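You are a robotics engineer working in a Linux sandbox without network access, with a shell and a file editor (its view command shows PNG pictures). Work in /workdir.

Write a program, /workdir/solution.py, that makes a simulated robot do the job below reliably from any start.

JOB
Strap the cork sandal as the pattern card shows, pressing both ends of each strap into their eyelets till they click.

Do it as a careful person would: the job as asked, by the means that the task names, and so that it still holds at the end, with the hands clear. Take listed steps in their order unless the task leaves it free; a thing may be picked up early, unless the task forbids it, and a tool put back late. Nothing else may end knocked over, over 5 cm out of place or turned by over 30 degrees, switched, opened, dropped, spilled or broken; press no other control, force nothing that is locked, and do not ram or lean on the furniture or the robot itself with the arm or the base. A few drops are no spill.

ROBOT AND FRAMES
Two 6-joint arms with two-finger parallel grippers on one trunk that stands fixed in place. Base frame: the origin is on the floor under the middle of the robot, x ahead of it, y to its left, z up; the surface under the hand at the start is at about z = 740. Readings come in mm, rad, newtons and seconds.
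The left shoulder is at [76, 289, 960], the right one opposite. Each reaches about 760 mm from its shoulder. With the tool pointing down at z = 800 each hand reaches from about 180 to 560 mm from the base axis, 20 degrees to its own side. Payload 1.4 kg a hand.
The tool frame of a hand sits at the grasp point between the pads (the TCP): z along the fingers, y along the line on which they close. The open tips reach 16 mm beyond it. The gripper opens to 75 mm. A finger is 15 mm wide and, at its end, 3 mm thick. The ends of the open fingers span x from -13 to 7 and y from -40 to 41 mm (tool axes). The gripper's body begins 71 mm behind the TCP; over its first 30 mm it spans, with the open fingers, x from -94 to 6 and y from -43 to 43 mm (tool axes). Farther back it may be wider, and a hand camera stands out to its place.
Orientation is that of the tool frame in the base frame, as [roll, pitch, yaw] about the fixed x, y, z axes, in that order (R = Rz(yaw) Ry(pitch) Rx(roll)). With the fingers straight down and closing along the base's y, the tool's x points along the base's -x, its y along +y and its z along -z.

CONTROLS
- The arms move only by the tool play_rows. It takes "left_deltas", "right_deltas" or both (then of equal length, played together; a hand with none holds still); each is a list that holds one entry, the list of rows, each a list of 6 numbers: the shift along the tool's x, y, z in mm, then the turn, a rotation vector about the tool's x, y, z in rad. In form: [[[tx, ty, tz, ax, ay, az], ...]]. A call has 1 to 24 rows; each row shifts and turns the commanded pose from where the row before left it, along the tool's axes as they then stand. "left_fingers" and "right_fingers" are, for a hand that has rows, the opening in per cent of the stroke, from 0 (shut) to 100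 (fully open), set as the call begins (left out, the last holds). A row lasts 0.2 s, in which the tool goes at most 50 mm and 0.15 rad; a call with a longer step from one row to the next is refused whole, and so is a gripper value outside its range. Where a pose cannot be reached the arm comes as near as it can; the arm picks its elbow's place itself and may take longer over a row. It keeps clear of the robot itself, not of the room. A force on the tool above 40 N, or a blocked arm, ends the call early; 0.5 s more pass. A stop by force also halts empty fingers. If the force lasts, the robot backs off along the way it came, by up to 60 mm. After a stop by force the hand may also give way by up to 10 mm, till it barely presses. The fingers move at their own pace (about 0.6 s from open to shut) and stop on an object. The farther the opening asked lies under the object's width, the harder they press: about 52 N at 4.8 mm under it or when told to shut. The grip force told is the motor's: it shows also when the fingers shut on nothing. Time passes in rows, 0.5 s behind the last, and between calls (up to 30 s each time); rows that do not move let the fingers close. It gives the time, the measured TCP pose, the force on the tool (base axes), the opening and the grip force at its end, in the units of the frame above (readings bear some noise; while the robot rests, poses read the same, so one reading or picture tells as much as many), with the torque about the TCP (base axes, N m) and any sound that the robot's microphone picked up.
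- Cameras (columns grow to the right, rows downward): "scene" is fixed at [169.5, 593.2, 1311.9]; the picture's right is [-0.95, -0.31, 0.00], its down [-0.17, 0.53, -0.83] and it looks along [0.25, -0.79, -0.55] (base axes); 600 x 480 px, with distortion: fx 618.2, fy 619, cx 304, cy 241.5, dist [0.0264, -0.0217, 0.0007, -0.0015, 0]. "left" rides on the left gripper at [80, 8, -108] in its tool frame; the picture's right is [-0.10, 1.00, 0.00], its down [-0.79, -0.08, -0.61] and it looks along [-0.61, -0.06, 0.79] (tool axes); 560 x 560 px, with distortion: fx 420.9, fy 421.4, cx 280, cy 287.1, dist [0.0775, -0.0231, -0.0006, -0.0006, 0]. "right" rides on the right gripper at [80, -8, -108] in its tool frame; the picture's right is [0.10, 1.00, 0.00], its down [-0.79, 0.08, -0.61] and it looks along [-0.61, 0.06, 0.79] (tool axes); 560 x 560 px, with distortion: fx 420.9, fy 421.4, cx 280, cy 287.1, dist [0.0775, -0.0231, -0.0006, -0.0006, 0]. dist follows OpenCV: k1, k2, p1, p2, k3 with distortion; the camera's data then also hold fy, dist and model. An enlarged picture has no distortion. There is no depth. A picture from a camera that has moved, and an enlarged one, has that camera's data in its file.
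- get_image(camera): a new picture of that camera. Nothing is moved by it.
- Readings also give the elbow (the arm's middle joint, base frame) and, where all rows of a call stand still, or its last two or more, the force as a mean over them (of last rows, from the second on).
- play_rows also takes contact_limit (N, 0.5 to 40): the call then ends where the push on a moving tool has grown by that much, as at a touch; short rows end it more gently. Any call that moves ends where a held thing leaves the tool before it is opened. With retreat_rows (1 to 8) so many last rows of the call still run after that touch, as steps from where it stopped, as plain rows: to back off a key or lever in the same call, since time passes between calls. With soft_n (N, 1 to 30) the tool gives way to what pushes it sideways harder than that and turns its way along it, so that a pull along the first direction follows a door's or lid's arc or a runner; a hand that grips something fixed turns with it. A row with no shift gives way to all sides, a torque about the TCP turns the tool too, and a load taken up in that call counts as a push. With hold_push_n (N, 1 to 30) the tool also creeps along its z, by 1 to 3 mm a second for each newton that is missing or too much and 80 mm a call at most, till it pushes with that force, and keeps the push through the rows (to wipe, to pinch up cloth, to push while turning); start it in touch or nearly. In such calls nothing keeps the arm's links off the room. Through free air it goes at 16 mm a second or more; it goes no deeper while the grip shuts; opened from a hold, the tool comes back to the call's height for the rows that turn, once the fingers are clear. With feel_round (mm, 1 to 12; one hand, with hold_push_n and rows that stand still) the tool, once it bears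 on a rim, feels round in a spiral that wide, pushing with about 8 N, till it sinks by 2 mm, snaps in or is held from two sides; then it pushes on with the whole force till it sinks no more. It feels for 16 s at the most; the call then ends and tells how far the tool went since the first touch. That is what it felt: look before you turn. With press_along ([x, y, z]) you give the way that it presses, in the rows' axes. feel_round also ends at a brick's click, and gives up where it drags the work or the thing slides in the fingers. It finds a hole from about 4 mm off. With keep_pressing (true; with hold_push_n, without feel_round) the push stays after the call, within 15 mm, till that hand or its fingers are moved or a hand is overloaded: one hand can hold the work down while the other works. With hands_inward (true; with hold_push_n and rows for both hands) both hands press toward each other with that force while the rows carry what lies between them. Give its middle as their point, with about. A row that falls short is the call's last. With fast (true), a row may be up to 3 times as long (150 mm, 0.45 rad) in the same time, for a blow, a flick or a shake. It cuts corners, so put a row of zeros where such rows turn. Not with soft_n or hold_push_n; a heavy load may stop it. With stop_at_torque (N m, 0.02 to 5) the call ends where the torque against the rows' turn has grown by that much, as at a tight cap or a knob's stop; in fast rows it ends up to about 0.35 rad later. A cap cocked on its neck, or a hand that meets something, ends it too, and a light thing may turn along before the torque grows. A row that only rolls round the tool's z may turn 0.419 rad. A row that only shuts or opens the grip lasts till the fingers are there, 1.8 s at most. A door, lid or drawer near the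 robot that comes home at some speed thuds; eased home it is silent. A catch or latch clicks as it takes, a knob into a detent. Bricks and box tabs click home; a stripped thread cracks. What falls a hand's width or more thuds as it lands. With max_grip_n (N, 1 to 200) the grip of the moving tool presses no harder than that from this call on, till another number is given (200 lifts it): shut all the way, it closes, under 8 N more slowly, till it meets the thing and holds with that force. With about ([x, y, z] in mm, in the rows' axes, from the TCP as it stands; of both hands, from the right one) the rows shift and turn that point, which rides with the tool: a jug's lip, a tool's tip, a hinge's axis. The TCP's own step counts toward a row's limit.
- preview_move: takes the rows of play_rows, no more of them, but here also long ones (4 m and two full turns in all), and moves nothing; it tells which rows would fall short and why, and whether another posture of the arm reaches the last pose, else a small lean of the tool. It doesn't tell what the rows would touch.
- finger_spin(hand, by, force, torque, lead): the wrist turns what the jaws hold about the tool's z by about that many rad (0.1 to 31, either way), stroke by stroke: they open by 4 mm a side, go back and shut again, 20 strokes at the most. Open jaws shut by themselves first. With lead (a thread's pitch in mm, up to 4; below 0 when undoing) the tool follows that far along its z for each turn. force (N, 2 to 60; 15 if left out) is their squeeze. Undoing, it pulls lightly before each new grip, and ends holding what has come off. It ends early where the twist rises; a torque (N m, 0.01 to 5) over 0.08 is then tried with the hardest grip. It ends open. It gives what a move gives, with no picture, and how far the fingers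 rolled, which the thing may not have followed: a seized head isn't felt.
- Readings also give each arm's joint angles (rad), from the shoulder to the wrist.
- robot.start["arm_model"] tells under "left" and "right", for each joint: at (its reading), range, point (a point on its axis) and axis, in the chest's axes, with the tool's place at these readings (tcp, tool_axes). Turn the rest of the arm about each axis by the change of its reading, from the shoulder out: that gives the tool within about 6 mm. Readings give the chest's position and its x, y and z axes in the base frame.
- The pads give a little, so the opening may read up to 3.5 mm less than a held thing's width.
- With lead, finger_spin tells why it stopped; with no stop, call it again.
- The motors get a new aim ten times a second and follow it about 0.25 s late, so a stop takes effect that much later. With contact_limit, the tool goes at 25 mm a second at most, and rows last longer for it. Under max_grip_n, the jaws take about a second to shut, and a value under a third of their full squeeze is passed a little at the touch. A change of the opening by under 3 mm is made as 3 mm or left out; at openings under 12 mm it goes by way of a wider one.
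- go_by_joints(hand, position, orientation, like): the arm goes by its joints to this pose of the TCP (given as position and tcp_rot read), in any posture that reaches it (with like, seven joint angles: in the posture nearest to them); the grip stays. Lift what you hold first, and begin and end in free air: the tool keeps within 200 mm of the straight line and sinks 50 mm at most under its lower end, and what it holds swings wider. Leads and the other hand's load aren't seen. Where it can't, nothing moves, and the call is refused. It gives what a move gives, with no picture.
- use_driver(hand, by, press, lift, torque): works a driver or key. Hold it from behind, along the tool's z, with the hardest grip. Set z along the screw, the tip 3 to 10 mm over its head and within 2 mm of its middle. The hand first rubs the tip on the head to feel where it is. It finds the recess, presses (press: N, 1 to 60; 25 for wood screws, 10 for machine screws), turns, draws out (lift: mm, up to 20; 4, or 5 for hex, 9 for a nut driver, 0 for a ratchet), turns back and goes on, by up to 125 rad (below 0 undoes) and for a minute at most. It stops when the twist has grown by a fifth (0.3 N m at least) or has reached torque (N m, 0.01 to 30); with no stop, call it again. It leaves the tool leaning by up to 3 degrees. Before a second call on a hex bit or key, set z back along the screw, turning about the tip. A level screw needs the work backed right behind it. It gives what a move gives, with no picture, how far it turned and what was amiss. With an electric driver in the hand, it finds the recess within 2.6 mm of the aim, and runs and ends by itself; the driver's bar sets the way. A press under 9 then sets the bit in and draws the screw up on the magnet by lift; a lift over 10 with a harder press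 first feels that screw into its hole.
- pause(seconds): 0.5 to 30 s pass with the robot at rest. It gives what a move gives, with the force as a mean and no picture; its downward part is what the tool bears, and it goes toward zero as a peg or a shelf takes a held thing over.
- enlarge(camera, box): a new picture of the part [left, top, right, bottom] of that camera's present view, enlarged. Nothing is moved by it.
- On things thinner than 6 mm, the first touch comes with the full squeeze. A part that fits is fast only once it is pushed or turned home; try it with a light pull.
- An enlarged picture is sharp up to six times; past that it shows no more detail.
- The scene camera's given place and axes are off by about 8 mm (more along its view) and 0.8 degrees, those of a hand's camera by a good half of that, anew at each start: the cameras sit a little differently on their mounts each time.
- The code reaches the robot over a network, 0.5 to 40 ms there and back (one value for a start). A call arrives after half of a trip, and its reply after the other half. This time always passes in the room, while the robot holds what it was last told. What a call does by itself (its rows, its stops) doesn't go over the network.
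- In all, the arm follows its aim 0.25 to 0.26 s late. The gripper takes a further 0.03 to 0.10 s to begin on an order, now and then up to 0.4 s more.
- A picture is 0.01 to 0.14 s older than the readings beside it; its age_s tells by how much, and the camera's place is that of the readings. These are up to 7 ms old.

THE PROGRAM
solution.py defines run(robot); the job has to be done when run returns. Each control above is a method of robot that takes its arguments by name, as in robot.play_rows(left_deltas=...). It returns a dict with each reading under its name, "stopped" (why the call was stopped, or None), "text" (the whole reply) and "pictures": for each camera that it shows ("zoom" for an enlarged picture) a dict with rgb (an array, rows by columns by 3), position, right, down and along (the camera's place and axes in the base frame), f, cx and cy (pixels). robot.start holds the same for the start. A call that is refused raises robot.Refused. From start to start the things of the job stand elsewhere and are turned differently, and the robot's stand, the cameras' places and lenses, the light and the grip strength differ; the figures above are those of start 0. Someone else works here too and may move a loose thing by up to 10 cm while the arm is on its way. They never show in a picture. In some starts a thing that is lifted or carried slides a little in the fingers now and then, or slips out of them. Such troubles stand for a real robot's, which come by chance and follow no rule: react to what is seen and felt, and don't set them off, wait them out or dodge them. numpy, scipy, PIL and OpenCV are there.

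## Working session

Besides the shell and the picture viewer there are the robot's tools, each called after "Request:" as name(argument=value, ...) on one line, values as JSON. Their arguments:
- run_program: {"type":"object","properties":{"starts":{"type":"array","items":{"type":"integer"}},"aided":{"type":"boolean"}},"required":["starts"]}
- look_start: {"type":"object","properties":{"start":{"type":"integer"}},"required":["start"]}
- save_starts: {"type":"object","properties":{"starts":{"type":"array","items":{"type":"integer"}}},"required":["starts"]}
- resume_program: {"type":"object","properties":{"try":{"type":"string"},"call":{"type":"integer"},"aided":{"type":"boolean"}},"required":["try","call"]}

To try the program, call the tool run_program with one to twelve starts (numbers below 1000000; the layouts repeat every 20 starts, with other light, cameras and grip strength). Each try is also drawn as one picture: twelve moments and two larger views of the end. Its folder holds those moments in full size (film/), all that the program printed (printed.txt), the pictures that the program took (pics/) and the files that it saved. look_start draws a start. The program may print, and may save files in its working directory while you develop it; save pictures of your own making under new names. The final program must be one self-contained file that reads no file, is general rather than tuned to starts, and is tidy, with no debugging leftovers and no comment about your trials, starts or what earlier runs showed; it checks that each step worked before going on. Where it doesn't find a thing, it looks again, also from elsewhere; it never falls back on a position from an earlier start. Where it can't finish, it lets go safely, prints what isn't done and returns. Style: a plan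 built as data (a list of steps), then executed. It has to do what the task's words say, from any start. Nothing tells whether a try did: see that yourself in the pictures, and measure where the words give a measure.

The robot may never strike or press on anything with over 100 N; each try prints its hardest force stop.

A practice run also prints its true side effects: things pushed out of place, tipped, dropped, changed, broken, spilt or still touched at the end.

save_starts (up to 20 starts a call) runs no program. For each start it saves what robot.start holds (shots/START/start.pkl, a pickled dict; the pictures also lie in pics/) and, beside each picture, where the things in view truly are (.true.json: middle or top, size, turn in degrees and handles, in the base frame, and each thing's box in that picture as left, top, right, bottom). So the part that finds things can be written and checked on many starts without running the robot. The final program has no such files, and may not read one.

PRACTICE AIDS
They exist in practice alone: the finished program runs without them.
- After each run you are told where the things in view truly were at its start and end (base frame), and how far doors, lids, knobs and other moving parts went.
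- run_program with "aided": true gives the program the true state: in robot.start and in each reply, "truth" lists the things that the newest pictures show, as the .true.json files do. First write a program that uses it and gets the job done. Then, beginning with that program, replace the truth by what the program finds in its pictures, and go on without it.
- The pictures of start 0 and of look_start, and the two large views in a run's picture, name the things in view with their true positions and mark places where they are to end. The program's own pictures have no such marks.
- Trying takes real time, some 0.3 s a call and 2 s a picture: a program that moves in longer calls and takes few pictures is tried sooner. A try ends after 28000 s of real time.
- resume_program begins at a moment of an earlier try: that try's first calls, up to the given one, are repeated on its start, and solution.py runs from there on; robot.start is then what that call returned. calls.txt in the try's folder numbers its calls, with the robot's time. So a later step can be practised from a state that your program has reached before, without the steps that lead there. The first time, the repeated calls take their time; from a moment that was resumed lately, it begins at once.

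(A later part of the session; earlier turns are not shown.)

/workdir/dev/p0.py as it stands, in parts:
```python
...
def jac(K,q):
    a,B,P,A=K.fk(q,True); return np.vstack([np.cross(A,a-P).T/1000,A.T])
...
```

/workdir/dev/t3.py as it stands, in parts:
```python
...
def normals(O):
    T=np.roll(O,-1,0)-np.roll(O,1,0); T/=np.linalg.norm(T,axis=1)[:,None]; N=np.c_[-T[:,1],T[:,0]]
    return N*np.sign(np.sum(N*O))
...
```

```bash
cd /workdir && cat > dev/src/a_head.py <<'EOF'
"""Straps a cork sandal as its pattern card shows.

Each hand first learns from pictures of the sole where its camera and fingertips truly are. Then, strap
by strap, one hand picks an end off the table and turns it pin down, the other takes the end that now
hangs free, and each presses its pin into an eyelet until it snaps.

Lengths are in mm and angles, where not said otherwise, in degrees. Poses are 4 x 4 matrices in the sole's
frame: origin in the middle of its top face, x to the toe, y to the left, z up.
"""
import itertools

import cv2
import numpy as np
from scipy.interpolate import CubicSpline
from scipy.ndimage import gaussian_filter1d, map_coordinates
from scipy.optimize import least_squares
from scipy.spatial.transform import Rotation

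# The pattern card: colour, then the eyelets (row 1 is at the toe) in the order in which they are filled.
PATTERN = [("red", "2R", "1L"), ("white", "2L", "1R"), ("green", "3R", "3L"), ("black", "4L", "4R")]

# The sole: its eyelets, and the y of its two edges at stations that lie closer towards heel and toe.
EYELETS = {name: np.array([x, y, 0.0]) for name, (x, y) in {
    "1L": (73.8, 34.1), "1R": (73.8, -30.8), "2L": (29.5, 31.1), "2R": (29.5, -34.1),
    "3L": (-14.8, 16.0), "3R": (-14.8, -25.7), "4L": (-68.9, 19.9), "4R": (-68.9, -22.1)}.items()}
SOLE_LENGTH = 246.0
SOLE_EDGES = [
    [8.6, 13.1, 20.1, 25.5, 29.2, 31.1, 30.6, 29.1, 27.2, 26.3, 31.4,
     38.4, 43.9, 45.3, 44.8, 42.0, 37.0, 31.1, 24.5, 17.0, 12.8],
    [-9.6, -14.7, -22.0, -27.4, -31.1, -33.0, -32.6, -33.0, -34.9, -36.0, -39.5,
     -43.2, -45.2, -44.0, -41.5, -37.1, -30.7, -23.8, -16.4, -8.9, -3.2]]
TABLE = -32.0            # the table's height below the sole's top
TABLE_IN_BASE = 740.0    # and above the floor

UP = np.array([0.0, 0.0, 1.0])


class Trouble(Exception):
    """A step did not work."""


# ---------------------------------------------------------------------------------------------- geometry

def unit(v):
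    return v / np.linalg.norm(v, axis=-1, keepdims=True)


def turn(vector):
    return cv2.Rodrigues(np.array(vector, float))[0]


def rotvec(matrix):
    return Rotation.from_matrix(matrix).as_rotvec()


def pose(rotation=np.eye(3), position=(0, 0, 0)):
    matrix = np.eye(4)
    matrix[:3, :3], matrix[:3, 3] = rotation, position
    return matrix


def inverse(frame):
    return pose(frame[:3, :3].T, -frame[:3, :3].T @ frame[:3, 3])


def apply(frame, points):
    return np.asarray(points, float) @ frame[:3, :3].T + frame[:3, 3]


def shifted(frame, shift):
    return pose(position=shift) @ frame


def twist(x):
    """The pose for a shift x[:3] and a turn x[3:6] (rad)."""
    return pose(turn(x[3:6]), x[:3])


def difference(a, b):
    """Shift and turn (rad) from pose a to pose b, in a's axes."""
    step = inverse(a) @ b
    return np.r_[step[:3, 3], rotvec(step[:3, :3])]


def angle_about(axis, a, b):
    """The turn (rad) about an axis that brings direction a to direction b."""
    return np.arctan2(axis @ np.cross(a, b), a @ b - (a @ axis) * (b @ axis))


def level(heading):
    return np.array([np.cos(np.radians(heading)), np.sin(np.radians(heading)), 0.0])


def heading_of(v):
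    return np.degrees(np.arctan2(v[1], v[0]))


def facing(heading, tilt, roll=0.0):
    """Tool axes with the camera opposite to the heading; a tilt below 0 points the fingers towards it."""
    heading, tilt, roll = np.radians([heading, tilt, roll])
    return turn(heading * UP) @ np.diag([-1.0, 1, -1]) @ turn([0, tilt, 0]) @ turn([roll, 0, 0])


def placing(rotation, tool_point, target):
    """The tool pose with these axes that brings a point of the tool to the target."""
    return pose(rotation, target - rotation @ np.asarray(tool_point, float))


class Chain:
    """Kinematics of an arm as its motors read it: a turntable, three pitch joints, a yaw and a roll joint."""

    def __init__(self, start, side):
        model = start["arm_model"][side]
        chest = pose(np.array(start["chest axes"], float).T, start["chest position"])
        used = [i for i, (low, high) in enumerate(model["range"]) if high > low]
        self.rest = np.array(model["at"])[used]
        self.limits = np.array(model["range"])[used]
        self.points = apply(chest, np.array(model["point"])[used])
        self.axes = unit(np.array(model["axis"])[used] @ chest[:3, :3].T)
        self.tool = chest @ pose(Rotation.from_matrix(np.array(model["tool_axes"]).T).as_matrix(), model["tcp"])
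        self.wrist = self.points[5] + self.axes[5] * ((self.points[4] - self.points[5]) @ self.axes[5])

    def forward(self, q):
        """The tool's pose in the base frame, and a point on and the direction of each joint's axis."""
        frame, points, axes = np.eye(4), [], []
        for point, axis, angle in zip(self.points, self.axes, q - self.rest):
            points.append(apply(frame, point))
            axes.append(frame[:3, :3] @ axis)
            rotation = turn(axis * angle)
            frame = frame @ pose(rotation, point - rotation @ point)
        return frame @ self.tool, np.array(points), np.array(axes)

    def jacobian(self, q):
        """Tool shift (m) and turn (rad) for each joint's turn (rad)."""
        tool, points, axes = self.forward(q)
        return np.vstack([np.cross(axes, tool[:3, 3] - points).T / 1000, axes.T])

    def solve(self, target):
        """The joint angles for a tool pose, or None if the arm is too short for it."""
        (foot, shoulder, elbow, forearm, _, _), (upright, pitch, _, _, yaw, roll) = self.points, self.axes
        motion = target @ inverse(self.tool)
        wrist = apply(motion, self.wrist)
        swing = angle_about(upright, self.wrist - foot, wrist - foot)
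        back = turn(-swing * upright)
        wrist, rotation = foot + back @ (wrist - foot), back @ motion[:3, :3]
        aim = rotation @ roll
        sense = np.sign(np.cross(yaw, roll) @ pitch)
        veer = sense * (np.arcsin(np.clip(aim @ pitch, -1, 1)) - np.arcsin(roll @ pitch))
        dip = angle_about(pitch, turn(veer * yaw) @ roll, aim)
        spin = rotvec((turn(dip * pitch) @ turn(veer * yaw)).T @ rotation) @ roll
        span = wrist - turn(dip * pitch) @ (self.wrist - forearm) - shoulder
        upper, lower = elbow - shoulder, forearm - elbow
        cosine = (span @ span - upper @ upper - lower @ lower) / (2 * np.linalg.norm(upper) * np.linalg.norm(lower))
        if abs(cosine) > 1:
            return None
        bend = np.arccos(cosine) - angle_about(pitch, upper, lower)
        lift = angle_about(pitch, upper + turn(bend * pitch) @ lower, span)
        q = self.rest + [swing, lift, bend, dip - lift - bend, veer, spin]
        middle = self.limits.mean(axis=1)
        return (q - middle + np.pi) % (2 * np.pi) - np.pi + middle

    def margin(self, q):
        """How far (rad) a posture keeps from the joint limits and from a stretched elbow."""
        if q is None:
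            return -1.0
        stretched = self.rest[2] - angle_about(self.axes[1], *np.diff(self.points[1:4], axis=0))
        return min((q - self.limits[:, 0]).min(), (self.limits[:, 1] - q).min(), (q[2] - stretched) / 3)
EOF
cat > dev/t12.py <<'EOF'
import pickle,time
exec(open('dev/src/a_head.py').read())
np.set_printoptions(precision=2,suppress=True,linewidth=200)
st=pickle.load(open('shots/2/start.pkl','rb'))
C={s:Chain(st,s) for s in('left','right')}
rng=np.random.default_rng(0)
for s,c in C.items():
    E=[]
    for i in range(300):
        q=rng.uniform(c.limits[:,0]+.1,c.limits[:,1]-.1); q[0]=rng.uniform(-1,1); q[1]=rng.uniform(0,1.3); q[2]=rng.uniform(.7,2.2); q[3]=rng.uniform(-1,1)
        T=c.forward(q)[0]; q2=c.solve(T); E.append(np.abs(difference(T,c.forward(q2)[0])).max() if q2 is not None else 9)
    print(s,np.percentile(E,[50,90,100]),c.rest[2]-angle_about(c.axes[1],*np.diff(c.points[1:4],axis=0)))
def rng_ok(c,S,P,tilt,azs,m=0.12):
    ok=[a for a in azs if c.margin(c.solve(placing(facing(a,tilt),[3,0,12],np.array([*S,772])+P)))>m]
    out=[];
    for a in ok:
        if out and a-out[-1][1]==5: out[-1][1]=a
        else: out.append([a,a])
    return out
for S in[(335,-69),(335,31),(385,31),(435,31),(435,-119),(485,-119)]:
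    print('sole',S)
    for col,a,b in PATTERN:
        s1,s2=('left','right') if a[1]=='L' else ('right','left'); A=range(-180,181,5)
        print('  ',col,'insA',rng_ok(C[s1],S,EYELETS[a]+10*UP,45,A),'pres150',rng_ok(C[s1],S,EYELETS[a]+150*UP,30,A),'pres200',rng_ok(C[s1],S,EYELETS[a]+200*UP,30,A),
          'air',rng_ok(C[s2],S,EYELETS[a]*[1,-2,0]+100*UP,-28,A),'insB',rng_ok(C[s2],S,EYELETS[b]+10*UP,-45,A))
EOF
python3 dev/t12.py
```

```text
left [0.04 0.06 0.08] 0.24035005521539654
right [0.03 0.05 0.07] 0.24001840186105383
sole (335, -69)
   red insA [[-95, -40], [105, 160]] pres150 [[-95, -50], [115, 160]] pres200 [[-95, -65], [130, 160]] air [[-145, 55]] insB [[-135, 45]]
   white insA [[-170, -135], [40, 75]] pres150 [[-170, -145], [50, 75]] pres200 [[-170, -155], [60, 75]] air [[-70, 130]] insB [[-60, 120]]
   green insA [[-90, -25], [100, 170]] pres150 [[-90, -40], [115, 165]] pres200 [[-90, -55], [130, 165]] air [[-150, 50]] insB [[-145, 35]]
   black insA [[-180, -140], [20, 65], [175, 180]] pres150 [[-180, -150], [30, 65], [175, 180]] pres200 [[-180, -160], [40, 65], [175, 180]] air [[-55, 140]] insB [[-40, 130]]
sole (335, 31)
   red insA [[-80, -40], [125, 170]] pres150 [[-80, -50], [135, 165]] pres200 [[-80, -60], [145, 165]] air [[-135, 65]] insB [[-125, 55]]
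   white insA [[-165, -115], [40, 90]] pres150 [[-165, -125], [50, 85]] pres200 [[-165, -135], [60, 85]] air [[-60, 140]] insB [[-50, 130]]
   green insA [[-75, -30], [130, 175]] pres150 [[-75, -40], [140, 175]] pres200 [[-75, -50], [150, 175]] air [[-140, 60]] insB [[-135, 45]]
   black insA [[-180, -110], [10, 80], [180, 180]] pres150 [[-180, -125], [25, 80], [180, 180]] pres200 [[-180, -145], [40, 80], [180, 180]] air [[-45, 155]] insB [[-35, 145]]
sole (385, 31)
   red insA [[-80, -50], [130, 160]] pres150 [[-80, -60], [140, 160]] pres200 [[-80, -70], [150, 160]] air [[-130, 70]] insB [[-120, 60]]
   white insA [[-160, -115], [50, 90]] pres150 [[-155, -125], [60, 90]] pres200 [[-155, -135], [70, 90]] air [[-60, 135]] insB [[-50, 125]]
   green insA [[-80, -40], [130, 170]] pres150 [[-80, -50], [140, 165]] pres200 [[-80, -60], [150, 165]] air [[-135, 65]] insB [[-130, 50]]
   black insA [[-170, -115], [25, 85]] pres150 [[-170, -125], [35, 80]] pres200 [[-170, -140], [50, 80]] air [[-50, 150]] insB [[-40, 140]]
sole (435, 31)
   red insA [[-85, -60], [135, 155]] pres150 [[-85, -70], [140, 155]] pres200 [[-85, -80], [150, 155]] air [[-125, 70]] insB [[-115, 60]]
   white insA [[-150, -120], [60, 90]] pres150 [[-150, -130], [70, 90]] pres200 [[-150, -140], [80, 90]] air [[-50, 120]] insB [[-40, 110]]
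   green insA [[-80, -50], [130, 160]] pres150 [[-80, -60], [140, 160]] pres200 [[-80, -70], [150, 160]] air [[-130, 70]] insB [[-125, 55]]
   black insA [[-165, -115], [40, 85]] pres150 [[-165, -125], [50, 85]] pres200 [[-165, -140], [60, 85]] air [[-55, 145]] insB [[-45, 135]]
sole (435, -119)
   red insA [[-105, -65], [105, 145]] pres150 [[-105, -75], [115, 145]] pres200 [[-105, -85], [125, 145]] air [[-100, 20]] insB [[-100, 15]]
   white insA [[-165, -155], [70, 75]] pres150 [[-165, -165], [75, 75]] pres200 [] air [[-85, 115]] insB [[-75, 110]]
   green insA [[-105, -55], [100, 150]] pres150 [[-100, -65], [110, 150]] pres200 [[-100, -75], [120, 150]] air [[-120, 30]] insB [[-125, 25]]
   black insA [[-175, -150], [45, 70]] pres150 [[-175, -160], [55, 70]] pres200 [[-175, -165], [60, 70]] air [[-75, 125]] insB [[-60, 115]]
sole (485, -119)
   red insA [[-105, -75], [110, 140]] pres150 [[-105, -85], [120, 140]] pres200 [[-105, -90], [130, 140]] air [[-55, -20]] insB [[-80, 5]]
   white insA [[-160, -160]] pres150 [] pres200 [] air [[-75, 105]] insB [[-65, 100]]
   green insA [[-105, -65], [105, 145]] pres150 [[-100, -75], [115, 145]] pres200 [[-100, -85], [125, 145]] air [[-90, 5]] insB [[-110, 20]]
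   black insA [[-170, -155], [55, 70]] pres150 [[-170, -160], [65, 70]] pres200 [[-170, -170], [70, 70]] air [[-80, 120]] insB [[-65, 115]]
```

```bash
cd /workdir && cat > dev/t13.py <<'EOF'
import pickle,time
exec(open('dev/src/a_head.py').read())
np.set_printoptions(precision=2,suppress=True,linewidth=200)
st=pickle.load(open('shots/2/start.pkl','rb'))
C={s:Chain(st,s) for s in('left','right')}
def best(c,S,P,tilt,azs):
    m=[(c.margin(q),a,q) for a in azs for q in [c.solve(placing(facing(a,tilt),[3,0,12],np.array([*S,772])+P))]]
    return max(m,key=lambda t:t[0])
for S in[(435,-119),(485,-119),(435,31)]:
    print('sole',S)
    for s,azs in(('left',range(30,130,2)),('right',range(-130,-30,2))):
        for e in('1L','2L','3L','4L') if s=='left' else ('1R','2R','3R','4R','2L'):
            print('  ',s,e,*['t%d: %.2f az %d %s'%(t,*best(C[s],S,EYELETS[e]+10*UP,t,azs)) for t in(45,40)])
    for s,azs in(('left',range(-130,0,2)),('right',range(0,130,2))):
        for e in('1L','2L') if s=='left' else ('1R','2R','1L'):
            print('  B',s,e,*['t%d: %.2f az %d %s'%(t,*best(C[s],S,EYELETS[e]+10*UP,t,azs)) for t in(-45,-35)])
LAY=pickle.load(open('dev/lay.pkl','rb'))
for s,T in LAY.items():
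    line=str(s)
    for col in('red','white','green','black'):
        e=max([t for t in T if t['name']==col+' strap end'],key=lambda t:t['centre'][0]); h=(e['yaw']+180)%180-90
        line+=' | '+col+''.join(' %.2f'%C[k].margin(C[k].solve(placing(facing(h,-45),[3,0,12],np.array(e['centre'])-8*level(h)))) for k in('left','right'))
    print(line)
EOF
python3 dev/t13.py
```

```text
sole (435, -119)
   left 1L t45: 0.16 az 78 [0.44 1.33 0.79 0.8  0.81 1.9 ] t40: 0.16 az 78 [0.46 1.33 0.73 0.87 0.9  1.89]
   left 2L t45: 0.25 az 72 [0.48 1.23 1.   0.75 0.8  1.8 ] t40: 0.24 az 72 [0.5  1.21 0.97 0.81 0.89 1.81]
   left 3L t45: 0.29 az 66 [0.54 1.17 1.11 0.73 0.79 1.75] t40: 0.29 az 66 [0.56 1.15 1.1  0.77 0.88 1.76]
   left 4L t45: 0.37 az 60 [0.6  1.06 1.34 0.67 0.79 1.67] t40: 0.36 az 60 [0.61 1.03 1.33 0.7  0.88 1.69]
   right 1R t45: 0.42 az -94 [-0.02  0.98  1.52  0.6   0.79  1.64] t40: 0.41 az -92 [-0.    0.97  1.47  0.68  0.87  1.62]
   right 2R t45: 0.48 az -92 [-0.03  0.87  1.73  0.53  0.79  1.58] t40: 0.49 az -90 [-0.01  0.86  1.7   0.6   0.87  1.56]
   right 3R t45: 0.55 az -88 [-0.01  0.8   1.9   0.49  0.79  1.51] t40: 0.54 az -86 [0.01 0.77 1.87 0.55 0.87 1.5 ]
   right 4R t45: 0.62 az -84 [0.   0.71 2.09 0.44 0.79 1.42] t40: 0.61 az -82 [0.03 0.68 2.07 0.48 0.88 1.43]
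   right 2L t45: 0.45 az -84 [0.13 0.94 1.59 0.59 0.79 1.6 ] t40: 0.44 az -82 [0.15 0.93 1.55 0.66 0.87 1.58]
  B left 1L t-45: 0.40 az -40 [0.71 0.91 1.43 0.01 1.58 0.01] t-35: 0.29 az -40 [0.71 1.03 1.11 0.39 1.58 0.01]
  B left 2L t-45: 0.46 az -44 [ 0.76  0.81  1.63 -0.08  1.57 -0.  ] t-35: 0.37 az -44 [ 0.76  0.9   1.36  0.27  1.57 -0.  ]
  B right 1R t-45: 0.62 az 18 [ 0.33  0.57  2.09 -0.3   1.58  0.01] t-35: 0.55 az 18 [0.32 0.61 1.88 0.03 1.58 0.01]
  B right 2R t-45: 0.68 az 20 [ 0.35  0.46  2.29 -0.39  1.57 -0.  ] t-35: 0.62 az 20 [ 0.35  0.49  2.1  -0.06  1.57 -0.  ]
  B right 1L t-45: 0.58 az 26 [ 0.45  0.63  1.97 -0.25  1.56 -0.01] t-35: 0.50 az 26 [ 0.45  0.69  1.75  0.09  1.57 -0.01]
sole (485, -119)
   left 1L t45: 0.02 az 86 [0.42 1.51 0.42 0.88 0.84 2.04] t40: -0.02 az 88 [0.44 1.46 0.47 0.89 0.94 2.08]
   left 2L t45: 0.15 az 78 [0.44 1.38 0.69 0.85 0.81 1.9 ] t40: 0.13 az 78 [0.46 1.38 0.62 0.93 0.9  1.89]
   left 3L t45: 0.21 az 72 [0.5  1.29 0.88 0.8  0.8  1.83] t40: 0.20 az 72 [0.52 1.27 0.84 0.86 0.89 1.83]
   left 4L t45: 0.31 az 66 [0.54 1.15 1.16 0.71 0.79 1.74] t40: 0.30 az 66 [0.56 1.12 1.15 0.75 0.88 1.75]
   right 1R t45: 0.33 az -96 [-0.02  1.12  1.22  0.72  0.79  1.69] t40: 0.32 az -96 [0.   1.09 1.21 0.75 0.88 1.71]
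   right 2R t45: 0.41 az -94 [-0.03  0.99  1.48  0.63  0.79  1.63] t40: 0.41 az -94 [-0.01  0.96  1.48  0.65  0.87  1.65]
   right 3R t45: 0.47 az -90 [-0.01  0.91  1.66  0.58  0.79  1.56] t40: 0.47 az -90 [0.01 0.87 1.67 0.59 0.87 1.59]
   right 4R t45: 0.55 az -86 [-0.    0.81  1.88  0.53  0.79  1.47] t40: 0.55 az -86 [0.02 0.76 1.89 0.52 0.87 1.51]
   right 2L t45: 0.37 az -88 [0.11 1.05 1.36 0.65 0.79 1.68] t40: 0.36 az -88 [0.13 1.02 1.36 0.68 0.88 1.7 ]
  B left 1L t-45: 0.30 az -38 [ 0.66  1.06  1.13  0.16  1.57 -0.  ] t-35: 0.13 az -38 [ 0.66  1.27  0.62  0.64  1.57 -0.01]
  B left 2L t-45: 0.38 az -40 [0.71 0.93 1.39 0.03 1.58 0.01] t-35: 0.27 az -40 [0.71 1.06 1.05 0.42 1.58 0.01]
  B right 1R t-45: 0.54 az 16 [ 0.3   0.69  1.85 -0.19  1.58  0.01] t-35: 0.46 az 16 [0.29 0.76 1.62 0.15 1.58 0.01]
  B right 2R t-45: 0.61 az 18 [ 0.31  0.58  2.07 -0.29  1.57 -0.  ] t-35: 0.54 az 18 [ 0.31  0.63  1.86  0.04  1.57 -0.  ]
  B right 1L t-45: 0.50 az 24 [ 0.4   0.76  1.73 -0.13  1.56 -0.01] t-35: 0.41 az 24 [ 0.41  0.84  1.48  0.22  1.56 -0.01]
sole (435, 31)
   left 1L t45: 0.36 az 86 [0.16 1.06 1.35 0.64 0.79 1.7 ] t40: 0.35 az 84 [0.18 1.06 1.28 0.74 0.88 1.67]
   left 2L t45: 0.42 az 82 [0.19 0.96 1.54 0.59 0.79 1.64] t40: 0.42 az 80 [0.21 0.95 1.5  0.67 0.87 1.61]
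   left 3L t45: 0.47 az 76 [0.24 0.91 1.66 0.57 0.79 1.57] t40: 0.46 az 76 [0.26 0.87 1.67 0.59 0.87 1.6 ]
   left 4L t45: 0.55 az 72 [0.27 0.81 1.88 0.5  0.79 1.51] t40: 0.54 az 70 [0.29 0.78 1.86 0.55 0.87 1.5 ]
   right 1R t45: 0.29 az -80 [0.29 1.18 1.1  0.75 0.79 1.74] t40: 0.28 az -80 [0.31 1.15 1.09 0.79 0.88 1.75]
   right 2R t45: 0.37 az -76 [0.31 1.06 1.34 0.68 0.79 1.66] t40: 0.36 az -76 [0.33 1.03 1.33 0.7  0.88 1.68]
   right 3R t45: 0.43 az -72 [0.36 0.98 1.52 0.6  0.79 1.63] t40: 0.41 az -70 [0.38 0.97 1.47 0.68 0.87 1.61]
   right 4R t45: 0.48 az -66 [0.41 0.89 1.69 0.56 0.79 1.56] t40: 0.47 az -64 [0.44 0.87 1.66 0.62 0.87 1.55]
   right 2L t45: 0.28 az -72 [0.43 1.19 1.08 0.76 0.79 1.74] t40: 0.27 az -72 [0.45 1.16 1.06 0.8  0.88 1.75]
  B left 1L t-45: 0.56 az -28 [ 0.48  0.65  1.93 -0.23  1.57 -0.01] t-35: 0.49 az -28 [ 0.48  0.71  1.7   0.11  1.57 -0.01]
  B left 2L t-45: 0.62 az -30 [ 0.53  0.55  2.11 -0.31  1.58  0.01] t-35: 0.55 az -30 [0.53 0.6  1.91 0.02 1.58 0.01]
  B right 1R t-45: 0.50 az 34 [ 0.59  0.75  1.75 -0.14  1.57 -0.  ] t-35: 0.42 az 34 [ 0.59  0.82  1.5   0.21  1.57 -0.  ]
  B right 2R t-45: 0.57 az 36 [ 0.63  0.64  1.95 -0.24  1.57  0.  ] t-35: 0.50 az 36 [0.63 0.7  1.73 0.1  1.57 0.  ]
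  B right 1L t-45: 0.43 az 40 [ 0.68  0.87  1.52 -0.03  1.56 -0.01] t-35: 0.33 az 40 [ 0.68  0.97  1.22  0.34  1.56 -0.01]
0 | red 0.20 0.35 | white 0.60 0.44 | green -1.00 0.64 | black 0.61 0.52
1 | red 0.47 0.58 | white 0.68 0.08 | green 0.37 0.67 | black 0.63 0.31
2 | red -1.00 0.53 | white 0.49 0.18 | green -1.00 0.61 | black 0.35 0.29
3 | red -1.00 0.66 | white 0.49 0.33 | green -1.00 0.67 | black 0.45 0.42
4 | red -1.00 0.61 | white 0.43 -1.00 | green -1.00 0.66 | black 0.41 0.32
5 | red -1.00 0.56 | white 0.59 -1.00 | green -1.00 0.62 | black 0.52 0.30
6 | red 0.26 0.54 | white 0.65 0.43 | green -1.00 0.67 | black 0.53 0.42
7 | red 0.49 0.62 | white 0.70 0.10 | green 0.38 0.67 | black 0.68 0.14
8 | red -1.00 0.67 | white 0.60 0.34 | green -1.00 0.63 | black 0.41 0.46
9 | red 0.38 0.55 | white 0.67 -1.00 | green -1.00 0.59 | black 0.58 -1.00
10 | red 0.24 0.57 | white 0.67 0.33 | green -1.00 0.36 | black 0.58 0.53
11 | red -1.00 0.61 | white 0.62 0.42 | green 0.20 0.51 | black 0.63 0.44
12 | red -1.00 0.65 | white 0.44 0.08 | green -1.00 0.52 | black 0.39 0.33
13 | red 0.37 0.43 | white 0.68 0.42 | green -1.00 0.51 | black 0.59 0.54
14 | red 0.22 0.67 | white 0.54 0.31 | green -1.00 0.67 | black 0.57 0.44
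15 | red 0.40 0.66 | white 0.67 -1.00 | green 0.28 0.69 | black 0.56 -1.00
16 | red -1.00 0.67 | white 0.57 0.33 | green -1.00 0.69 | black 0.52 0.43
17 | red 0.21 0.63 | white 0.38 0.23 | green -1.00 0.70 | black 0.55 0.32
18 | red 0.39 0.53 | white 0.62 -1.00 | green -1.00 0.54 | black 0.60 -1.00
19 | red -1.00 0.67 | white 0.49 0.35 | green -1.00 0.60 | black 0.41 0.47
```

```bash
cd /workdir && cat > dev/src/b_view.py <<'EOF'


# ------------------------------------------------------------------------------------------------ vision

class View:
    """A picture and the pose of its camera (axes: right, down, along)."""

    def __init__(self, picture, frame):
        self.rgb = picture["rgb"].astype(np.float32)
        self.frame = frame
        self.focal = np.array([picture["f"], picture.get("fy", picture["f"])])
        self.centre = np.array([picture["cx"], picture["cy"]])
        self.dist = picture.get("dist", np.zeros(5))

    def project(self, points, frame=None):
        local = apply(inverse(self.frame if frame is None else frame), points)
        x, y = np.moveaxis(local[..., :2] / np.maximum(local[..., 2:], 1.0), -1, 0)
        k1, k2, p1, p2, k3 = self.dist
        r = np.minimum(x * x + y * y, 1.5)
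        gain = 1 + r * (k1 + r * (k2 + r * k3))
        return self.centre + self.focal * np.stack([x * gain + 2 * p1 * x * y + p2 * (r + 2 * x * x),
                                                    y * gain + 2 * p2 * x * y + p1 * (r + 2 * y * y)], axis=-1)

    def scale(self, point):
        """Pixels per mm at a point."""
        return self.focal[0] / apply(inverse(self.frame), point)[2]

    def shows(self, points, border=2):
        pixels = self.project(points)
        return ((pixels > border) & (pixels < np.array(self.rgb.shape[1::-1]) - 1 - border)).all(axis=-1)

    def plan(self, xs, ys, z):
        """The picture laid on a level plane (rows go with x, columns with y), and where it has data."""
        points = np.stack(np.broadcast_arrays(xs[:, None], ys[None, :], z), axis=-1)
        pixels = self.project(points).astype(np.float32)
        return cv2.remap(self.rgb, pixels, None, cv2.INTER_LINEAR), self.shows(points)


def sample(image, pixels):
    return map_coordinates(image, [pixels[..., 1], pixels[..., 0]], order=1, cval=np.nan)


def sole_outline(count=150):
    """Evenly spaced points round the sole's top face, and their outward normals."""
    stations, fine = np.linspace(0, np.pi, len(SOLE_EDGES[0])), np.linspace(0, np.pi, 200)
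    left, right = (np.c_[-SOLE_LENGTH / 2 * np.cos(fine), CubicSpline(stations, edge)(fine), 0 * fine]
                   for edge in SOLE_EDGES)
    loop = np.vstack([left, right[::-1], left[:1]])
    run = np.r_[0, np.cumsum(np.linalg.norm(np.diff(loop, axis=0), axis=1))]
    points = np.stack([np.interp(np.linspace(0, run[-1], count, endpoint=False), run, c) for c in loop.T], axis=1)
    return points, unit(np.cross(UP, np.roll(points, -1, axis=0) - np.roll(points, 1, axis=0)))


OUTLINE, OUTWARD = sole_outline()


def cork(rgb):
    """A channel in which the cork stands out from jig, table and fingers."""
    return rgb[..., 0] - 0.5 * rgb[..., 2]


def search_sole(view, reach, turns):
    """Finds the outline within reach of the origin, a little stretched if need be; gives the camera's pose."""
    step, half = 2.0, 72
    span = np.arange(-half - int(reach / step), half + int(reach / step) + 1) * step
    image, known = view.plan(span, span, 0.0)
    image = cv2.GaussianBlur(cork(image), (0, 0), 1.0)
    slope = np.stack(np.gradient(image), axis=-1)
    slope *= (cv2.erode(known.astype(np.uint8), np.ones((7, 7))) / (np.linalg.norm(slope, axis=-1) + 4))[..., None]
    best = (-np.inf, None)
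    for angle, long, wide in itertools.product(turns, (0.88, 0.94, 1, 1.06, 1.12), (0.92, 1, 1.08)):
        shape = turn(np.radians(angle) * UP) @ np.diag([long, wide, 1])
        points = OUTLINE @ shape.T
        stencil = np.zeros((2 * half + 1, 2 * half + 1, 2), np.float32)
        stencil[tuple(np.rint(points[:, :2] / step).astype(int).T + half)] = -(OUTWARD @ shape.T)[:, :2]
        _, score, _, (column, row) = cv2.minMaxLoc(cv2.matchTemplate(slope.astype(np.float32), stencil, cv2.TM_CCORR))
        if score > best[0]:
            best = (score, points + [span[row + half], span[column + half], 0], angle)
    _, points, angle = best
    pixels = view.project(points)
    guess = inverse(pose(turn(np.radians(angle) * UP), points.mean(axis=0) - OUTLINE.mean(axis=0))) @ view.frame

    def misfit(x):
        return np.r_[(view.project(OUTLINE, twist(x) @ guess) - pixels).ravel(), x[:3] / 3, x[3:] * 100]

    return twist(least_squares(misfit, np.zeros(6)).x) @ guess


def strongest_drop(profiles, offsets):
    """Where along each profile the value falls fastest, and how fast (per pixel)."""
    pitch = offsets[1] - offsets[0]
    whole = np.isfinite(profiles).all(axis=1)
    drop = -gaussian_filter1d(np.nan_to_num(profiles), 2, axis=1, order=1, mode="nearest") / pitch
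    peak = np.clip(drop.argmax(axis=1), 1, len(offsets) - 2)
    before, top, after = (drop[np.arange(len(drop)), peak + k] for k in (-1, 0, 1))
    place = offsets[peak] + pitch * np.clip((after - before) / (2 * (2 * top - before - after) + 1e-9), -1, 1)
    return place, top * whole * (top >= np.maximum(before, after))


def fit_sole(view, frame):
    """Fits the camera's pose to the sole's edge. Gives it, its covariance and the share of the edge that fits."""
    image = cv2.GaussianBlur(cork(view.rgb), (0, 0), 0.6)
    for reach in (10, 6, 4, 3):
        pixels = view.project(OUTLINE, frame)
        normal = unit(np.roll(pixels, -1, axis=0) - np.roll(pixels, 1, axis=0)) @ [[0, 1], [-1, 0]]
        normal *= np.sign(np.sum(normal * (view.project(OUTLINE + OUTWARD, frame) - pixels), axis=1))[:, None]
        offsets = np.arange(-reach, reach + 0.01, 0.25)
        place, strength = strongest_drop(sample(image, pixels[:, None] + normal[:, None] * offsets[:, None]), offsets)
        edge, seen = pixels + normal * place[:, None], strength > 4
        if seen.sum() < 30:
            return frame, None, 0.0

        def misfit(x):
            return np.sum((view.project(OUTLINE, frame @ twist(x)) - edge) * normal, axis=1)[seen]

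        fit = least_squares(misfit, np.zeros(6), loss="cauchy", f_scale=reach / 7, x_scale=[1] * 3 + [0.005] * 3)
        frame = frame @ twist(fit.x)
    covariance = np.linalg.inv(fit.jac.T @ fit.jac + 1e-6 * np.eye(6))
    return frame, covariance, np.sum(np.abs(fit.fun) < 0.7) / len(OUTLINE)
EOF
cat > dev/t14.py <<'EOF'
import pickle,time,sys
for f in('a_head','b_view'): exec(open(f'dev/src/{f}.py').read())
np.set_printoptions(precision=2,suppress=True,linewidth=200)
LAY=pickle.load(open('dev/lay.pkl','rb'))
def given(p): return pose(Rotation.from_matrix(np.array([p['right'],p['down'],p['along']]).T).as_matrix(),p['position'])
for s in range(20):
    st=pickle.load(open(f'shots/{s}/start.pkl','rb')); so=[t['centre'] for t in LAY[s] if t['name']=='cork sandal sole']; line=f'{s} {so[:1]}'
    for c in('left','right','scene'):
        p=st['pictures'][c] if 'pictures' in st else st[c]; t=time.process_time()
        v=View(p,shifted(given(p),[-410,45,-772])); f=search_sole(v,220,range(-21,22,3)); f,C,q=fit_sole(v,f)
        S=given(p)@inverse(f); line+=f' | {c} q{q:.2f} {S[:3,3].round()} {np.degrees(rotvec(S[:3,:3])).round()} {time.process_time()-t:.1f}s'
    print(line)
EOF
python3 dev/t14.py
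```

```text
0 [[335.0, -69.0, 760.0]] | left q0.53 [347. -74. 785.] [-1.  2. -0.] 1.8s | right q0.85 [332. -58. 774.] [ 2. -0.  2.] 1.8s | scene q0.95 [333. -71. 764.] [-0.  0. -0.] 1.8s
1 [[385.0, 31.0, 760.0]] | left q0.86 [376.  33. 785.] [-0.  1. -1.] 1.7s | right q0.79 [384.  26. 768.] [0. 2. 1.] 1.6s | scene q0.96 [387.  10. 764.] [-0.  1. -1.] 1.7s
2 [] | left q0.20 [466. 246. 877.] [17.  8. -7.] 1.8s | right q0.17 [ 264. -368. 1018.] [41. 38. 21.] 1.8s | scene q0.99 [ 496. -113.  780.] [ 1. -0. -0.] 1.8s
3 [[435.0, -119.0, 760.0]] | left q0.51 [ 441. -140.  803.] [-2. -4.  1.] 1.7s | right q0.82 [ 401. -118.  767.] [-0.  4.  4.] 1.7s | scene q1.00 [ 421. -115.  768.] [ 0.  0. -0.] 1.9s
4 [[435.0, -69.0, 760.0]] | left q0.69 [426. -69. 767.] [ 1.  0. -4.] 1.8s | right q0.77 [436. -58. 779.] [ 3. -1. -1.] 1.8s | scene q1.00 [445. -76. 773.] [-0. -1.  0.] 1.7s
5 [[435.0, -19.0, 760.0]] | left q0.83 [430. -29. 767.] [ 0.  1. -0.] 1.9s | right q0.81 [433. -33. 771.] [-0.  2. -3.] 1.8s | scene q0.80 [433. -24. 766.] [ 0.  0. -1.] 1.9s
6 [[385.0, -69.0, 760.0]] | left q0.78 [381. -89. 783.] [-4.  0. -1.] 1.8s | right q0.59 [386. -72. 775.] [-0. -0. -2.] 1.8s | scene q1.00 [381. -75. 782.] [ 0.  0. -0.] 1.7s
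7 [[335.0, 31.0, 760.0]] | left q0.63 [333.  40. 758.] [ 2. -0. -1.] 1.9s | right q0.67 [316.  11. 764.] [-2.  3.  0.] 1.9s | scene q0.92 [339.  35. 767.] [1. 0. 1.] 1.9s
8 [[435.0, -119.0, 760.0]] | left q0.71 [ 433. -105.  781.] [-0.  1.  2.] 1.9s | right q0.98 [ 433. -118.  769.] [-1.  1.  0.] 1.8s | scene q1.00 [ 440. -122.  775.] [ 1.  0. -0.] 1.9s
9 [[435.0, 31.0, 760.0]] | left q0.85 [441.  48. 766.] [1. 2. 4.] 1.8s | right q0.84 [442.  18. 756.] [-2. -0.  0.] 1.9s | scene q0.92 [454.  30. 757.] [-0.  0. -1.] 1.8s
10 [[335.0, -69.0, 760.0]] | left q0.60 [334. -69. 767.] [-1.  3.  2.] 1.8s | right q0.67 [341. -79. 757.] [-1.  2. -4.] 1.8s | scene q1.00 [323. -78. 767.] [-0.  0.  0.] 1.8s
11 [[335.0, -69.0, 760.0]] | left q0.87 [333. -65. 765.] [0. 2. 2.] 1.8s | right q0.75 [346. -69. 761.] [-0. -1.  1.] 2.0s | scene q0.98 [324. -64. 774.] [-0.  1.  1.] 2.0s
12 [] | left q0.10 [441. 193. 797.] [ 12.   3. -15.] 1.9s | right q0.73 [ 489. -133.  768.] [-1.  0. -3.] 1.8s | scene q1.00 [ 498. -131.  789.] [-2.  0. -0.] 1.8s
13 [[335.0, -69.0, 760.0]] | left q0.71 [331. -86. 788.] [-3. -1. -1.] 1.6s | right q0.72 [340. -67. 765.] [ 0. -0. -0.] 1.6s | scene q0.95 [334. -86. 775.] [-0.  0. -0.] 1.6s
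14 [[385.0, -69.0, 760.0]] | left q0.71 [399. -87. 790.] [-3. -3.  1.] 1.6s | right q0.88 [385. -74. 768.] [ 1.  1. -3.] 1.8s | scene q1.00 [386. -66. 781.] [0. 0. 0.] 1.9s
15 [[385.0, 31.0, 760.0]] | left q0.88 [397.  19. 772.] [-2. -1.  1.] 1.9s | right q0.65 [414.  34. 761.] [ 2. -1. -6.] 1.7s | scene q0.91 [377.  24. 778.] [ 0.  0. -1.] 1.7s
16 [] | left q0.00 [603. 135. 768.] [ -1.   4. -20.] 1.8s | right q0.75 [350. -73. 767.] [-2.  4.  5.] 1.8s | scene q1.00 [388. -62. 779.] [-1.  1.  0.] 1.8s
17 [[385.0, -69.0, 760.0]] | left q0.60 [378. -96. 783.] [-3. -2. -3.] 1.8s | right q0.73 [385. -69. 781.] [ 1.  1. -1.] 1.8s | scene q0.90 [392. -60. 777.] [-0. -0. -1.] 1.8s
18 [[435.0, 31.0, 760.0]] | left q0.81 [427.  20. 771.] [-1.  0. -2.] 1.8s | right q0.73 [437.  35. 769.] [-0. -1.  1.] 1.8s | scene q0.99 [446.  29. 778.] [ 0. -0. -0.] 1.8s
19 [[435.0, -119.0, 760.0]] | left q0.83 [ 414. -110.  765.] [ 0.  5. -1.] 1.8s | right q0.82 [ 437. -115.  766.] [-0. -1.  1.] 1.8s | scene q0.95 [ 433. -134.  784.] [-1.  1. -1.] 1.9s
```

```bash
cd /workdir && cat > dev/src/d_rig.py <<'EOF'


# ------------------------------------------------------------------------------------------------- robot

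TIP = np.array([7.0, 0.0, 16.0])    # midway between the fingertips' corners on the camera's side, in tool axes
STROKE = 75.0
HAND_CORNERS = np.array([[7, 40, 16], [7, -40, 16], [-94, 43, -71], [-94, -43, -71],
                         [108, 22, -104], [108, -22, -104], [72, 22, -98], [72, -22, -98]], float)


def given_frame(picture):
    """A camera's pose in the base frame as the robot tells it."""
    axes = np.array([picture["right"], picture["down"], picture["along"]], float).T
    return pose(Rotation.from_matrix(axes).as_matrix(), picture["position"])


class Arm:
    """An arm and its camera, with a model of how their true poses differ from what the motors read."""

    # Joint offsets (rad), sag of the joints (rad for each m of lever), the camera's mount, the sole's place.
    SPREAD = np.r_[[0.04] * 6, [0.02, 0.02, 0.02, 0.05, 0.05], [5] * 3, [0.008] * 3, 25, 25, 8, 0.01, 0.01, 0.05]

    def __init__(self, rig, side):
        self.rig, self.side = rig, side
        self.sign = 1 if side == "left" else -1
        self.chain = Chain(rig.reading, side)
        self.lens = rig.reading["pictures"][side]
        self.mount = inverse(self.read_pose()) @ given_frame(self.lens)
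        self.base = np.eye(4)
        self.errors = np.zeros(len(self.SPREAD))
        self.sole_sights, self.tip_sights = [], []

    def read(self, name):
        return self.rig.reading[f"{self.side}_{name}"]

    def read_pose(self):
        return pose(Rotation.from_euler("xyz", self.read("tcp_rot")).as_matrix(), self.read("position"))

    def joints(self):
        q = self.chain.solve(self.read_pose())
        return np.delete(self.read("joint angles"), 2) if q is None else q

    def slack(self, q, errors):
        """How far each joint truly stands from its reading."""
        tool, points, axes = self.chain.forward(q)
        levers = np.sum(axes * np.cross(UP, apply(tool, [-20, 0, -110]) - points), axis=1) / 1000
        elbow = axes[1] @ np.cross(UP, points[2] - points[1]) / 1000
        return errors[:6] + np.r_[0, errors[6] * elbow + errors[7] * levers[1], errors[8:11] * levers[2:5], 0]

    def tool(self, q=None, errors=None):
        q, errors = self.joints() if q is None else q, self.errors if errors is None else errors
        return twist(errors[17:]) @ self.base @ self.chain.forward(q + self.slack(q, errors))[0]

    def eye(self, errors=None):
        """The camera's pose in the tool's frame."""
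        return self.mount @ twist((self.errors if errors is None else errors)[11:17])

    def solve(self, target):
        q = self.chain.solve(inverse(twist(self.errors[17:]) @ self.base) @ target)
        return None if q is None else q - self.slack(q, self.errors)

    def margin(self, target):
        return self.chain.margin(self.solve(target))

    def learn(self):
        """Fits the error model to all sights of the sole and of the fingertips."""
        def misfit(errors):
            eye = self.eye(errors)
            parts = [weight @ difference(seen, self.tool(q, errors) @ eye) for q, seen, weight in self.sole_sights]
            parts += [(view.project(point, eye) - pixel) / view.scale(point) / 0.1
                      for view, point, pixel in self.tip_sights]
            return np.concatenate(parts + [errors / self.SPREAD])

        self.errors = least_squares(misfit, self.errors, x_scale=self.SPREAD, loss="soft_l1", f_scale=3,
                                    ftol=1e-4).x

    def view(self):
        picture = self.rig.robot.get_image(camera=self.side)["pictures"][self.side]
        return View(picture, self.tool() @ self.eye())

    def zoom(self, point, radius):
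        """An enlarged view of all that lies within a radius of a point."""
        wide = View(self.lens, self.tool() @ self.eye())
        size = np.array(wide.rgb.shape[1::-1])
        half = np.clip(radius * wide.scale(point), 47, size.min() / 2)
        middle = np.clip(wide.project(point), half, size - half)
        box = [int(v) for v in np.r_[middle - half, middle + half]]
        return View(self.rig.robot.enlarge(camera=self.side, box=box)["pictures"]["zoom"], wide.frame)

    def move(self, target, **options):
        self.rig.move({self: target}, **options)

    def fingers(self, opening, rest=4):
        """Sets the opening (mm) and gives the one that is reached."""
        self.rig.play({self: np.zeros((rest, 6))}, {self: opening})
        return self.read("grip_width")


class Rig:
    """The robot and its latest readings."""

    def __init__(self, robot):
        self.robot, self.reading = robot, robot.start
        self.left, self.right = Arm(self, "left"), Arm(self, "right")

    def other(self, arm):
        return self.left if arm is self.right else self.right

    def play(self, rows, openings=None):
        for first in range(0, len(next(iter(rows.values()))), 24):
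            order = {f"{arm.side}_deltas": [part[first:first + 24].tolist()] for arm, part in rows.items()}
            order.update({f"{arm.side}_fingers": 100 * gap / STROKE for arm, gap in (openings or {}).items()})
            self.reading = self.robot.play_rows(**order)
            if self.reading["stopped"]:
                raise Trouble(self.reading["stopped"])

    def move(self, targets, openings=None, step=35.0, within=4.0, tries=2):
        """Brings tools to their targets together, and corrects what the soft joints leave."""
        for _ in range(tries):
            goals = {arm: arm.solve(target) for arm, target in targets.items()}
            if min(arm.chain.margin(goal) for arm, goal in goals.items()) < 0:
                raise Trouble("a pose is out of reach")
            for count in itertools.count(1):
                rows = {arm: rows_along(arm.chain, arm.joints(), goal, count) for arm, goal in goals.items()}
                if all(np.linalg.norm(part.reshape(-1, 2, 3) / [[step], [0.12]], axis=2).max() <= 1
                       for part in rows.values()):
                    break
            self.play(rows, openings)
            left = [difference(arm.tool(), target) for arm, target in targets.items()]
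            miss = max(np.linalg.norm(d[:3]) + 30 * np.linalg.norm(d[3:]) for d in left)
            if miss < within:
                break
        if miss > 12:
            raise Trouble("a hand fell short of its pose")


def rows_along(chain, start, goal, count):
    """Rows from one posture to another: in a straight line where the tool turns little, else joint by joint."""
    first = chain.forward(start)[0]
    whole = difference(first, chain.forward(goal)[0])
    shares = np.linspace(0, 1, count + 1)
    if np.linalg.norm(whole[3:]) < 0.35:
        way = [first @ twist(share * whole) for share in shares]
    else:
        way = [chain.forward(start + share * (goal - start))[0] for share in shares]
    return np.array([difference(a, b) for a, b in zip(way, way[1:])])
EOF
cat > dev/src/e_cal.py <<'EOF'


# ------------------------------------------------------------------------------------------- calibration

def clearance(tool):
    """How far the hand keeps from the level of the sole's top and from the card, which leans back behind the toe."""
    x, _, z = apply(tool, HAND_CORNERS).T
    return min(z.min(), ((145 - x) * 0.91 + (z - TABLE) * 0.42).min())


def clear_way(arm, start, goal):
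    return all(clearance(arm.tool(start + share * (goal - start))) > 25 for share in np.linspace(0, 1, 9))


def rest_pose(arm):
    """Out of the other hand's way and high above everything on the table."""
    return twist(arm.errors[17:]) @ arm.base @ pose(facing(0, -10), [290, 270 * arm.sign, TABLE_IN_BASE + 230])


def retire(rig, *arms):
    """Takes hands to rest, upwards first."""
    low = {arm: shifted(arm.tool(), (130 - arm.tool()[2, 3]) * UP) for arm in arms if arm.tool()[2, 3] < 110}
    low = {arm: target for arm, target in low.items() if arm.margin(target) > 0.02}
    if low:
        rig.move(low, tries=1)
    rig.move({arm: rest_pose(arm) for arm in arms}, tries=1)


def locate_sole(rig):
    """Finds the sole roughly, with any camera and from several places, and makes its frame the arms' frame."""
    middle = pose(position=[-400, 0, TABLE - TABLE_IN_BASE])
    pictures = rig.reading["pictures"]
    for arm in rig.left, rig.right:
        arm.base, arm.errors[17:] = middle, 0
    for heading in (None, 25, 50):
        if heading:
            rig.move({arm: pose(facing(-arm.sign * heading, 0), rest_pose(arm)[:3, 3]) for arm in (rig.left, rig.right)})
            pictures = {name: rig.robot.get_image(camera=name)["pictures"][name] for name in pictures}
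        for name in ("scene", "left", "right"):
            view = View(pictures[name], middle @ given_frame(pictures[name]))
            frame, _, share = fit_sole(view, search_sole(view, 260, range(-45, 46, 3)))
            sole = view.frame @ inverse(frame)
            if share > 0.45 and sole[2, 2] > 0.98 and abs(sole[2, 3]) < 50:
                sole = pose(turn(np.radians(heading_of(sole[:3, 0])) * UP), sole[:3, 3] * [1, 1, 0])
                rig.left.base = rig.right.base = inverse(sole) @ middle
                return
    raise Trouble("the sole was not found")


def sight_sole(arm, view, reach):
    """Adds a view of the sole to what the arm knows; tells whether the sole was seen near where it should be."""
    guess = search_sole(view, reach, range(-9, 10, 3)) if reach else view.frame
    frame, covariance, share = fit_sole(view, guess)
    if share < 0.35 or np.linalg.norm(difference(frame, view.frame)[3:]) > 0.2:
        return False
    pivot = np.eye(6)
    pivot[:3, 3:] = np.cross(np.eye(3), [0, 0, 150])
    looseness = pivot @ np.diag(np.r_[[0.4] * 3, [0.0015] * 3] ** 2) @ pivot.T
    weight = np.linalg.inv(np.linalg.cholesky(0.5 * covariance + looseness))
    arm.sole_sights.append((arm.joints(), frame, weight))
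    return True


def viewpoints(arm, ray, target, distances):
    """All safe postures from which a ray of the camera (in its axes) meets the target."""
    postures = []
    for heading, tilt, roll, distance in itertools.product(range(-120, 121, 15), (-30, -15, 0, 15, 30, 45),
                                                           (-20, 0, 20), distances):
        tool = placing(facing(heading, tilt, roll), apply(arm.eye(), distance * unit(ray)), target)
        camera = tool @ arm.eye()
        q = arm.solve(tool)
        if arm.chain.margin(q) > 0.15 and clearance(tool) > 45 and camera[2, 3] > 0.5 * distance:
            postures.append(q)
    return postures


def visit(arm, q):
    if not clear_way(arm, arm.joints(), q):
        arm.move(rest_pose(arm), tries=1)
    arm.move(arm.tool(q), tries=1)


def calibrate(arm):
    """Looks at the sole from postures as unlike as can be, and at each fingertip against the cork."""
    postures = viewpoints(arm, np.array([0, -0.25, 1.0]), np.zeros(3), (230, 290))
    if not postures:
        raise Trouble("the sole is out of reach")
    chosen = [min(postures, key=lambda q: np.linalg.norm(q - arm.joints()))]
    for _ in range(7):
        chosen.append(max(postures, key=lambda q: min(np.linalg.norm((q - c) * [2, 2, 1, 1, 1.5, 0.6]) for c in chosen)))
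    while chosen:
        chosen.sort(key=lambda q: np.abs(q - arm.joints()).max())
        visit(arm, chosen.pop(0))
        if sight_sole(arm, arm.view(), 60 if len(arm.sole_sights) < 3 else 30):
            arm.learn()
    if len(arm.sole_sights) < 5:
        raise Trouble(f"the {arm.side} camera saw too little of the sole")
    for side in (1, -1):
        tip = TIP + [0, side * arm.read("grip_width") / 2, 0]
        postures = viewpoints(arm, apply(inverse(arm.eye()), tip), np.array([50.0, 0, 0]), (235, 260))
        postures.sort(key=lambda q: np.abs(q - arm.joints()).max())
        for q in postures[::10][:4]:
            visit(arm, q)
            sight_sole(arm, arm.view(), 0)
            view = arm.zoom(apply(arm.tool(), tip), 15)
            view.frame = arm.eye()
            pixel = find_fingertip(view, tip)
            if pixel is not None:
                arm.tip_sights.append((view, tip, pixel))
                break
        else:
            raise Trouble(f"a fingertip of the {arm.side} hand was not seen")
    arm.learn()
EOF
cat > dev/src/c_see.py <<'EOF'


def find_fingertip(view, tip):
    return view.project(tip)
EOF
cat > dev/src/dbg.py <<'EOF'


# ---- development wrapper
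import pickle, time, traceback
np.set_printoptions(precision=2, suppress=True, linewidth=200)
LOG = []; DUMP = []
class Spy:
    def __init__(s, robot):
        s.r = robot; s.start = robot.start; s.Refused = robot.Refused; s.n = 0; s.truth = robot.start.get('truth'); LOG.append(('start', {}, robot.start))
    def __getattr__(s, name):
        def call(**k):
            o = getattr(s.r, name)(**k); s.n += 1; LOG.append((name, k, o))
            if name in ('get_image', 'enlarge'): s.truth = o.get('truth')
            x = [l for l in o['text'].split('\n') if not l.startswith(('left', 'right', 'chest', 't:', 'truth', 'stops so'))]
            if x and name == 'play_rows': print('   [%d]' % s.n, x)
            return o
        return call
SPY = [None]
def plain(v):
    if isinstance(v, View): return dict(view=True, rgb=v.rgb.astype(np.uint8), frame=v.frame.copy(), focal=v.focal, centre=v.centre, dist=v.dist)
    if isinstance(v, (list, tuple)): return [plain(x) for x in v]
    if isinstance(v, Arm): return v.side
    if type(v).__name__ == 'End': return dict(end=True, **v.__dict__)
    return v.copy() if isinstance(v, np.ndarray) else v
def dumped(name):
    f = globals()[name]
    def g(*a, **k):
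        rec = dict(name=name, args=plain(a), kw=k, n=SPY[0].n, truth=SPY[0].truth); DUMP.append(rec)
        r = f(*a, **k); rec['out'] = plain(r); return r
    globals()[name] = g
def finish():
    slim = [(n, k, {a: b for a, b in o.items() if a != 'pictures' or n == 'start'}) for n, k, o in LOG]
    pickle.dump(slim, open('log.pkl', 'wb')); pickle.dump(DUMP, open('dump.pkl', 'wb'))
EOF
cat > dev/src/x1.py <<'EOF'
dumped('find_fingertip')
def run(robot):
    robot = SPY[0] = Spy(robot); rig = Rig(robot)
    try:
        locate_sole(rig); print(inverse(rig.left.base)[:3,3])
        retire(rig, rig.left, rig.right)
        for arm in rig.left, rig.right:
            calibrate(arm); print(arm.side, len(arm.sole_sights), arm.errors/arm.SPREAD, inverse(twist(arm.errors[17:])@arm.base)[:3,3], robot.n, rig.reading['t'], time.process_time())
            DUMP.append(dict(name='cal', side=arm.side, base=arm.base, sights=arm.sole_sights, errors=arm.errors))
            retire(rig, arm)
    except Exception: traceback.print_exc()
    finish()
EOF
cat > dev/b.sh <<'EOF'
#!/bin/bash
cd /workdir/dev/src; cat [a-h]_*.py > ../core.py; if [ $# -gt 0 ]; then cat ../core.py dbg.py "$@" > ../../solution.py; else cp ../core.py ../../solution.py; fi; python3 -m py_compile ../../solution.py; wc -l ../../solution.py
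EOF
chmod +x dev/b.sh; dev/b.sh x1.py
```

```text
594 ../../solution.py
```

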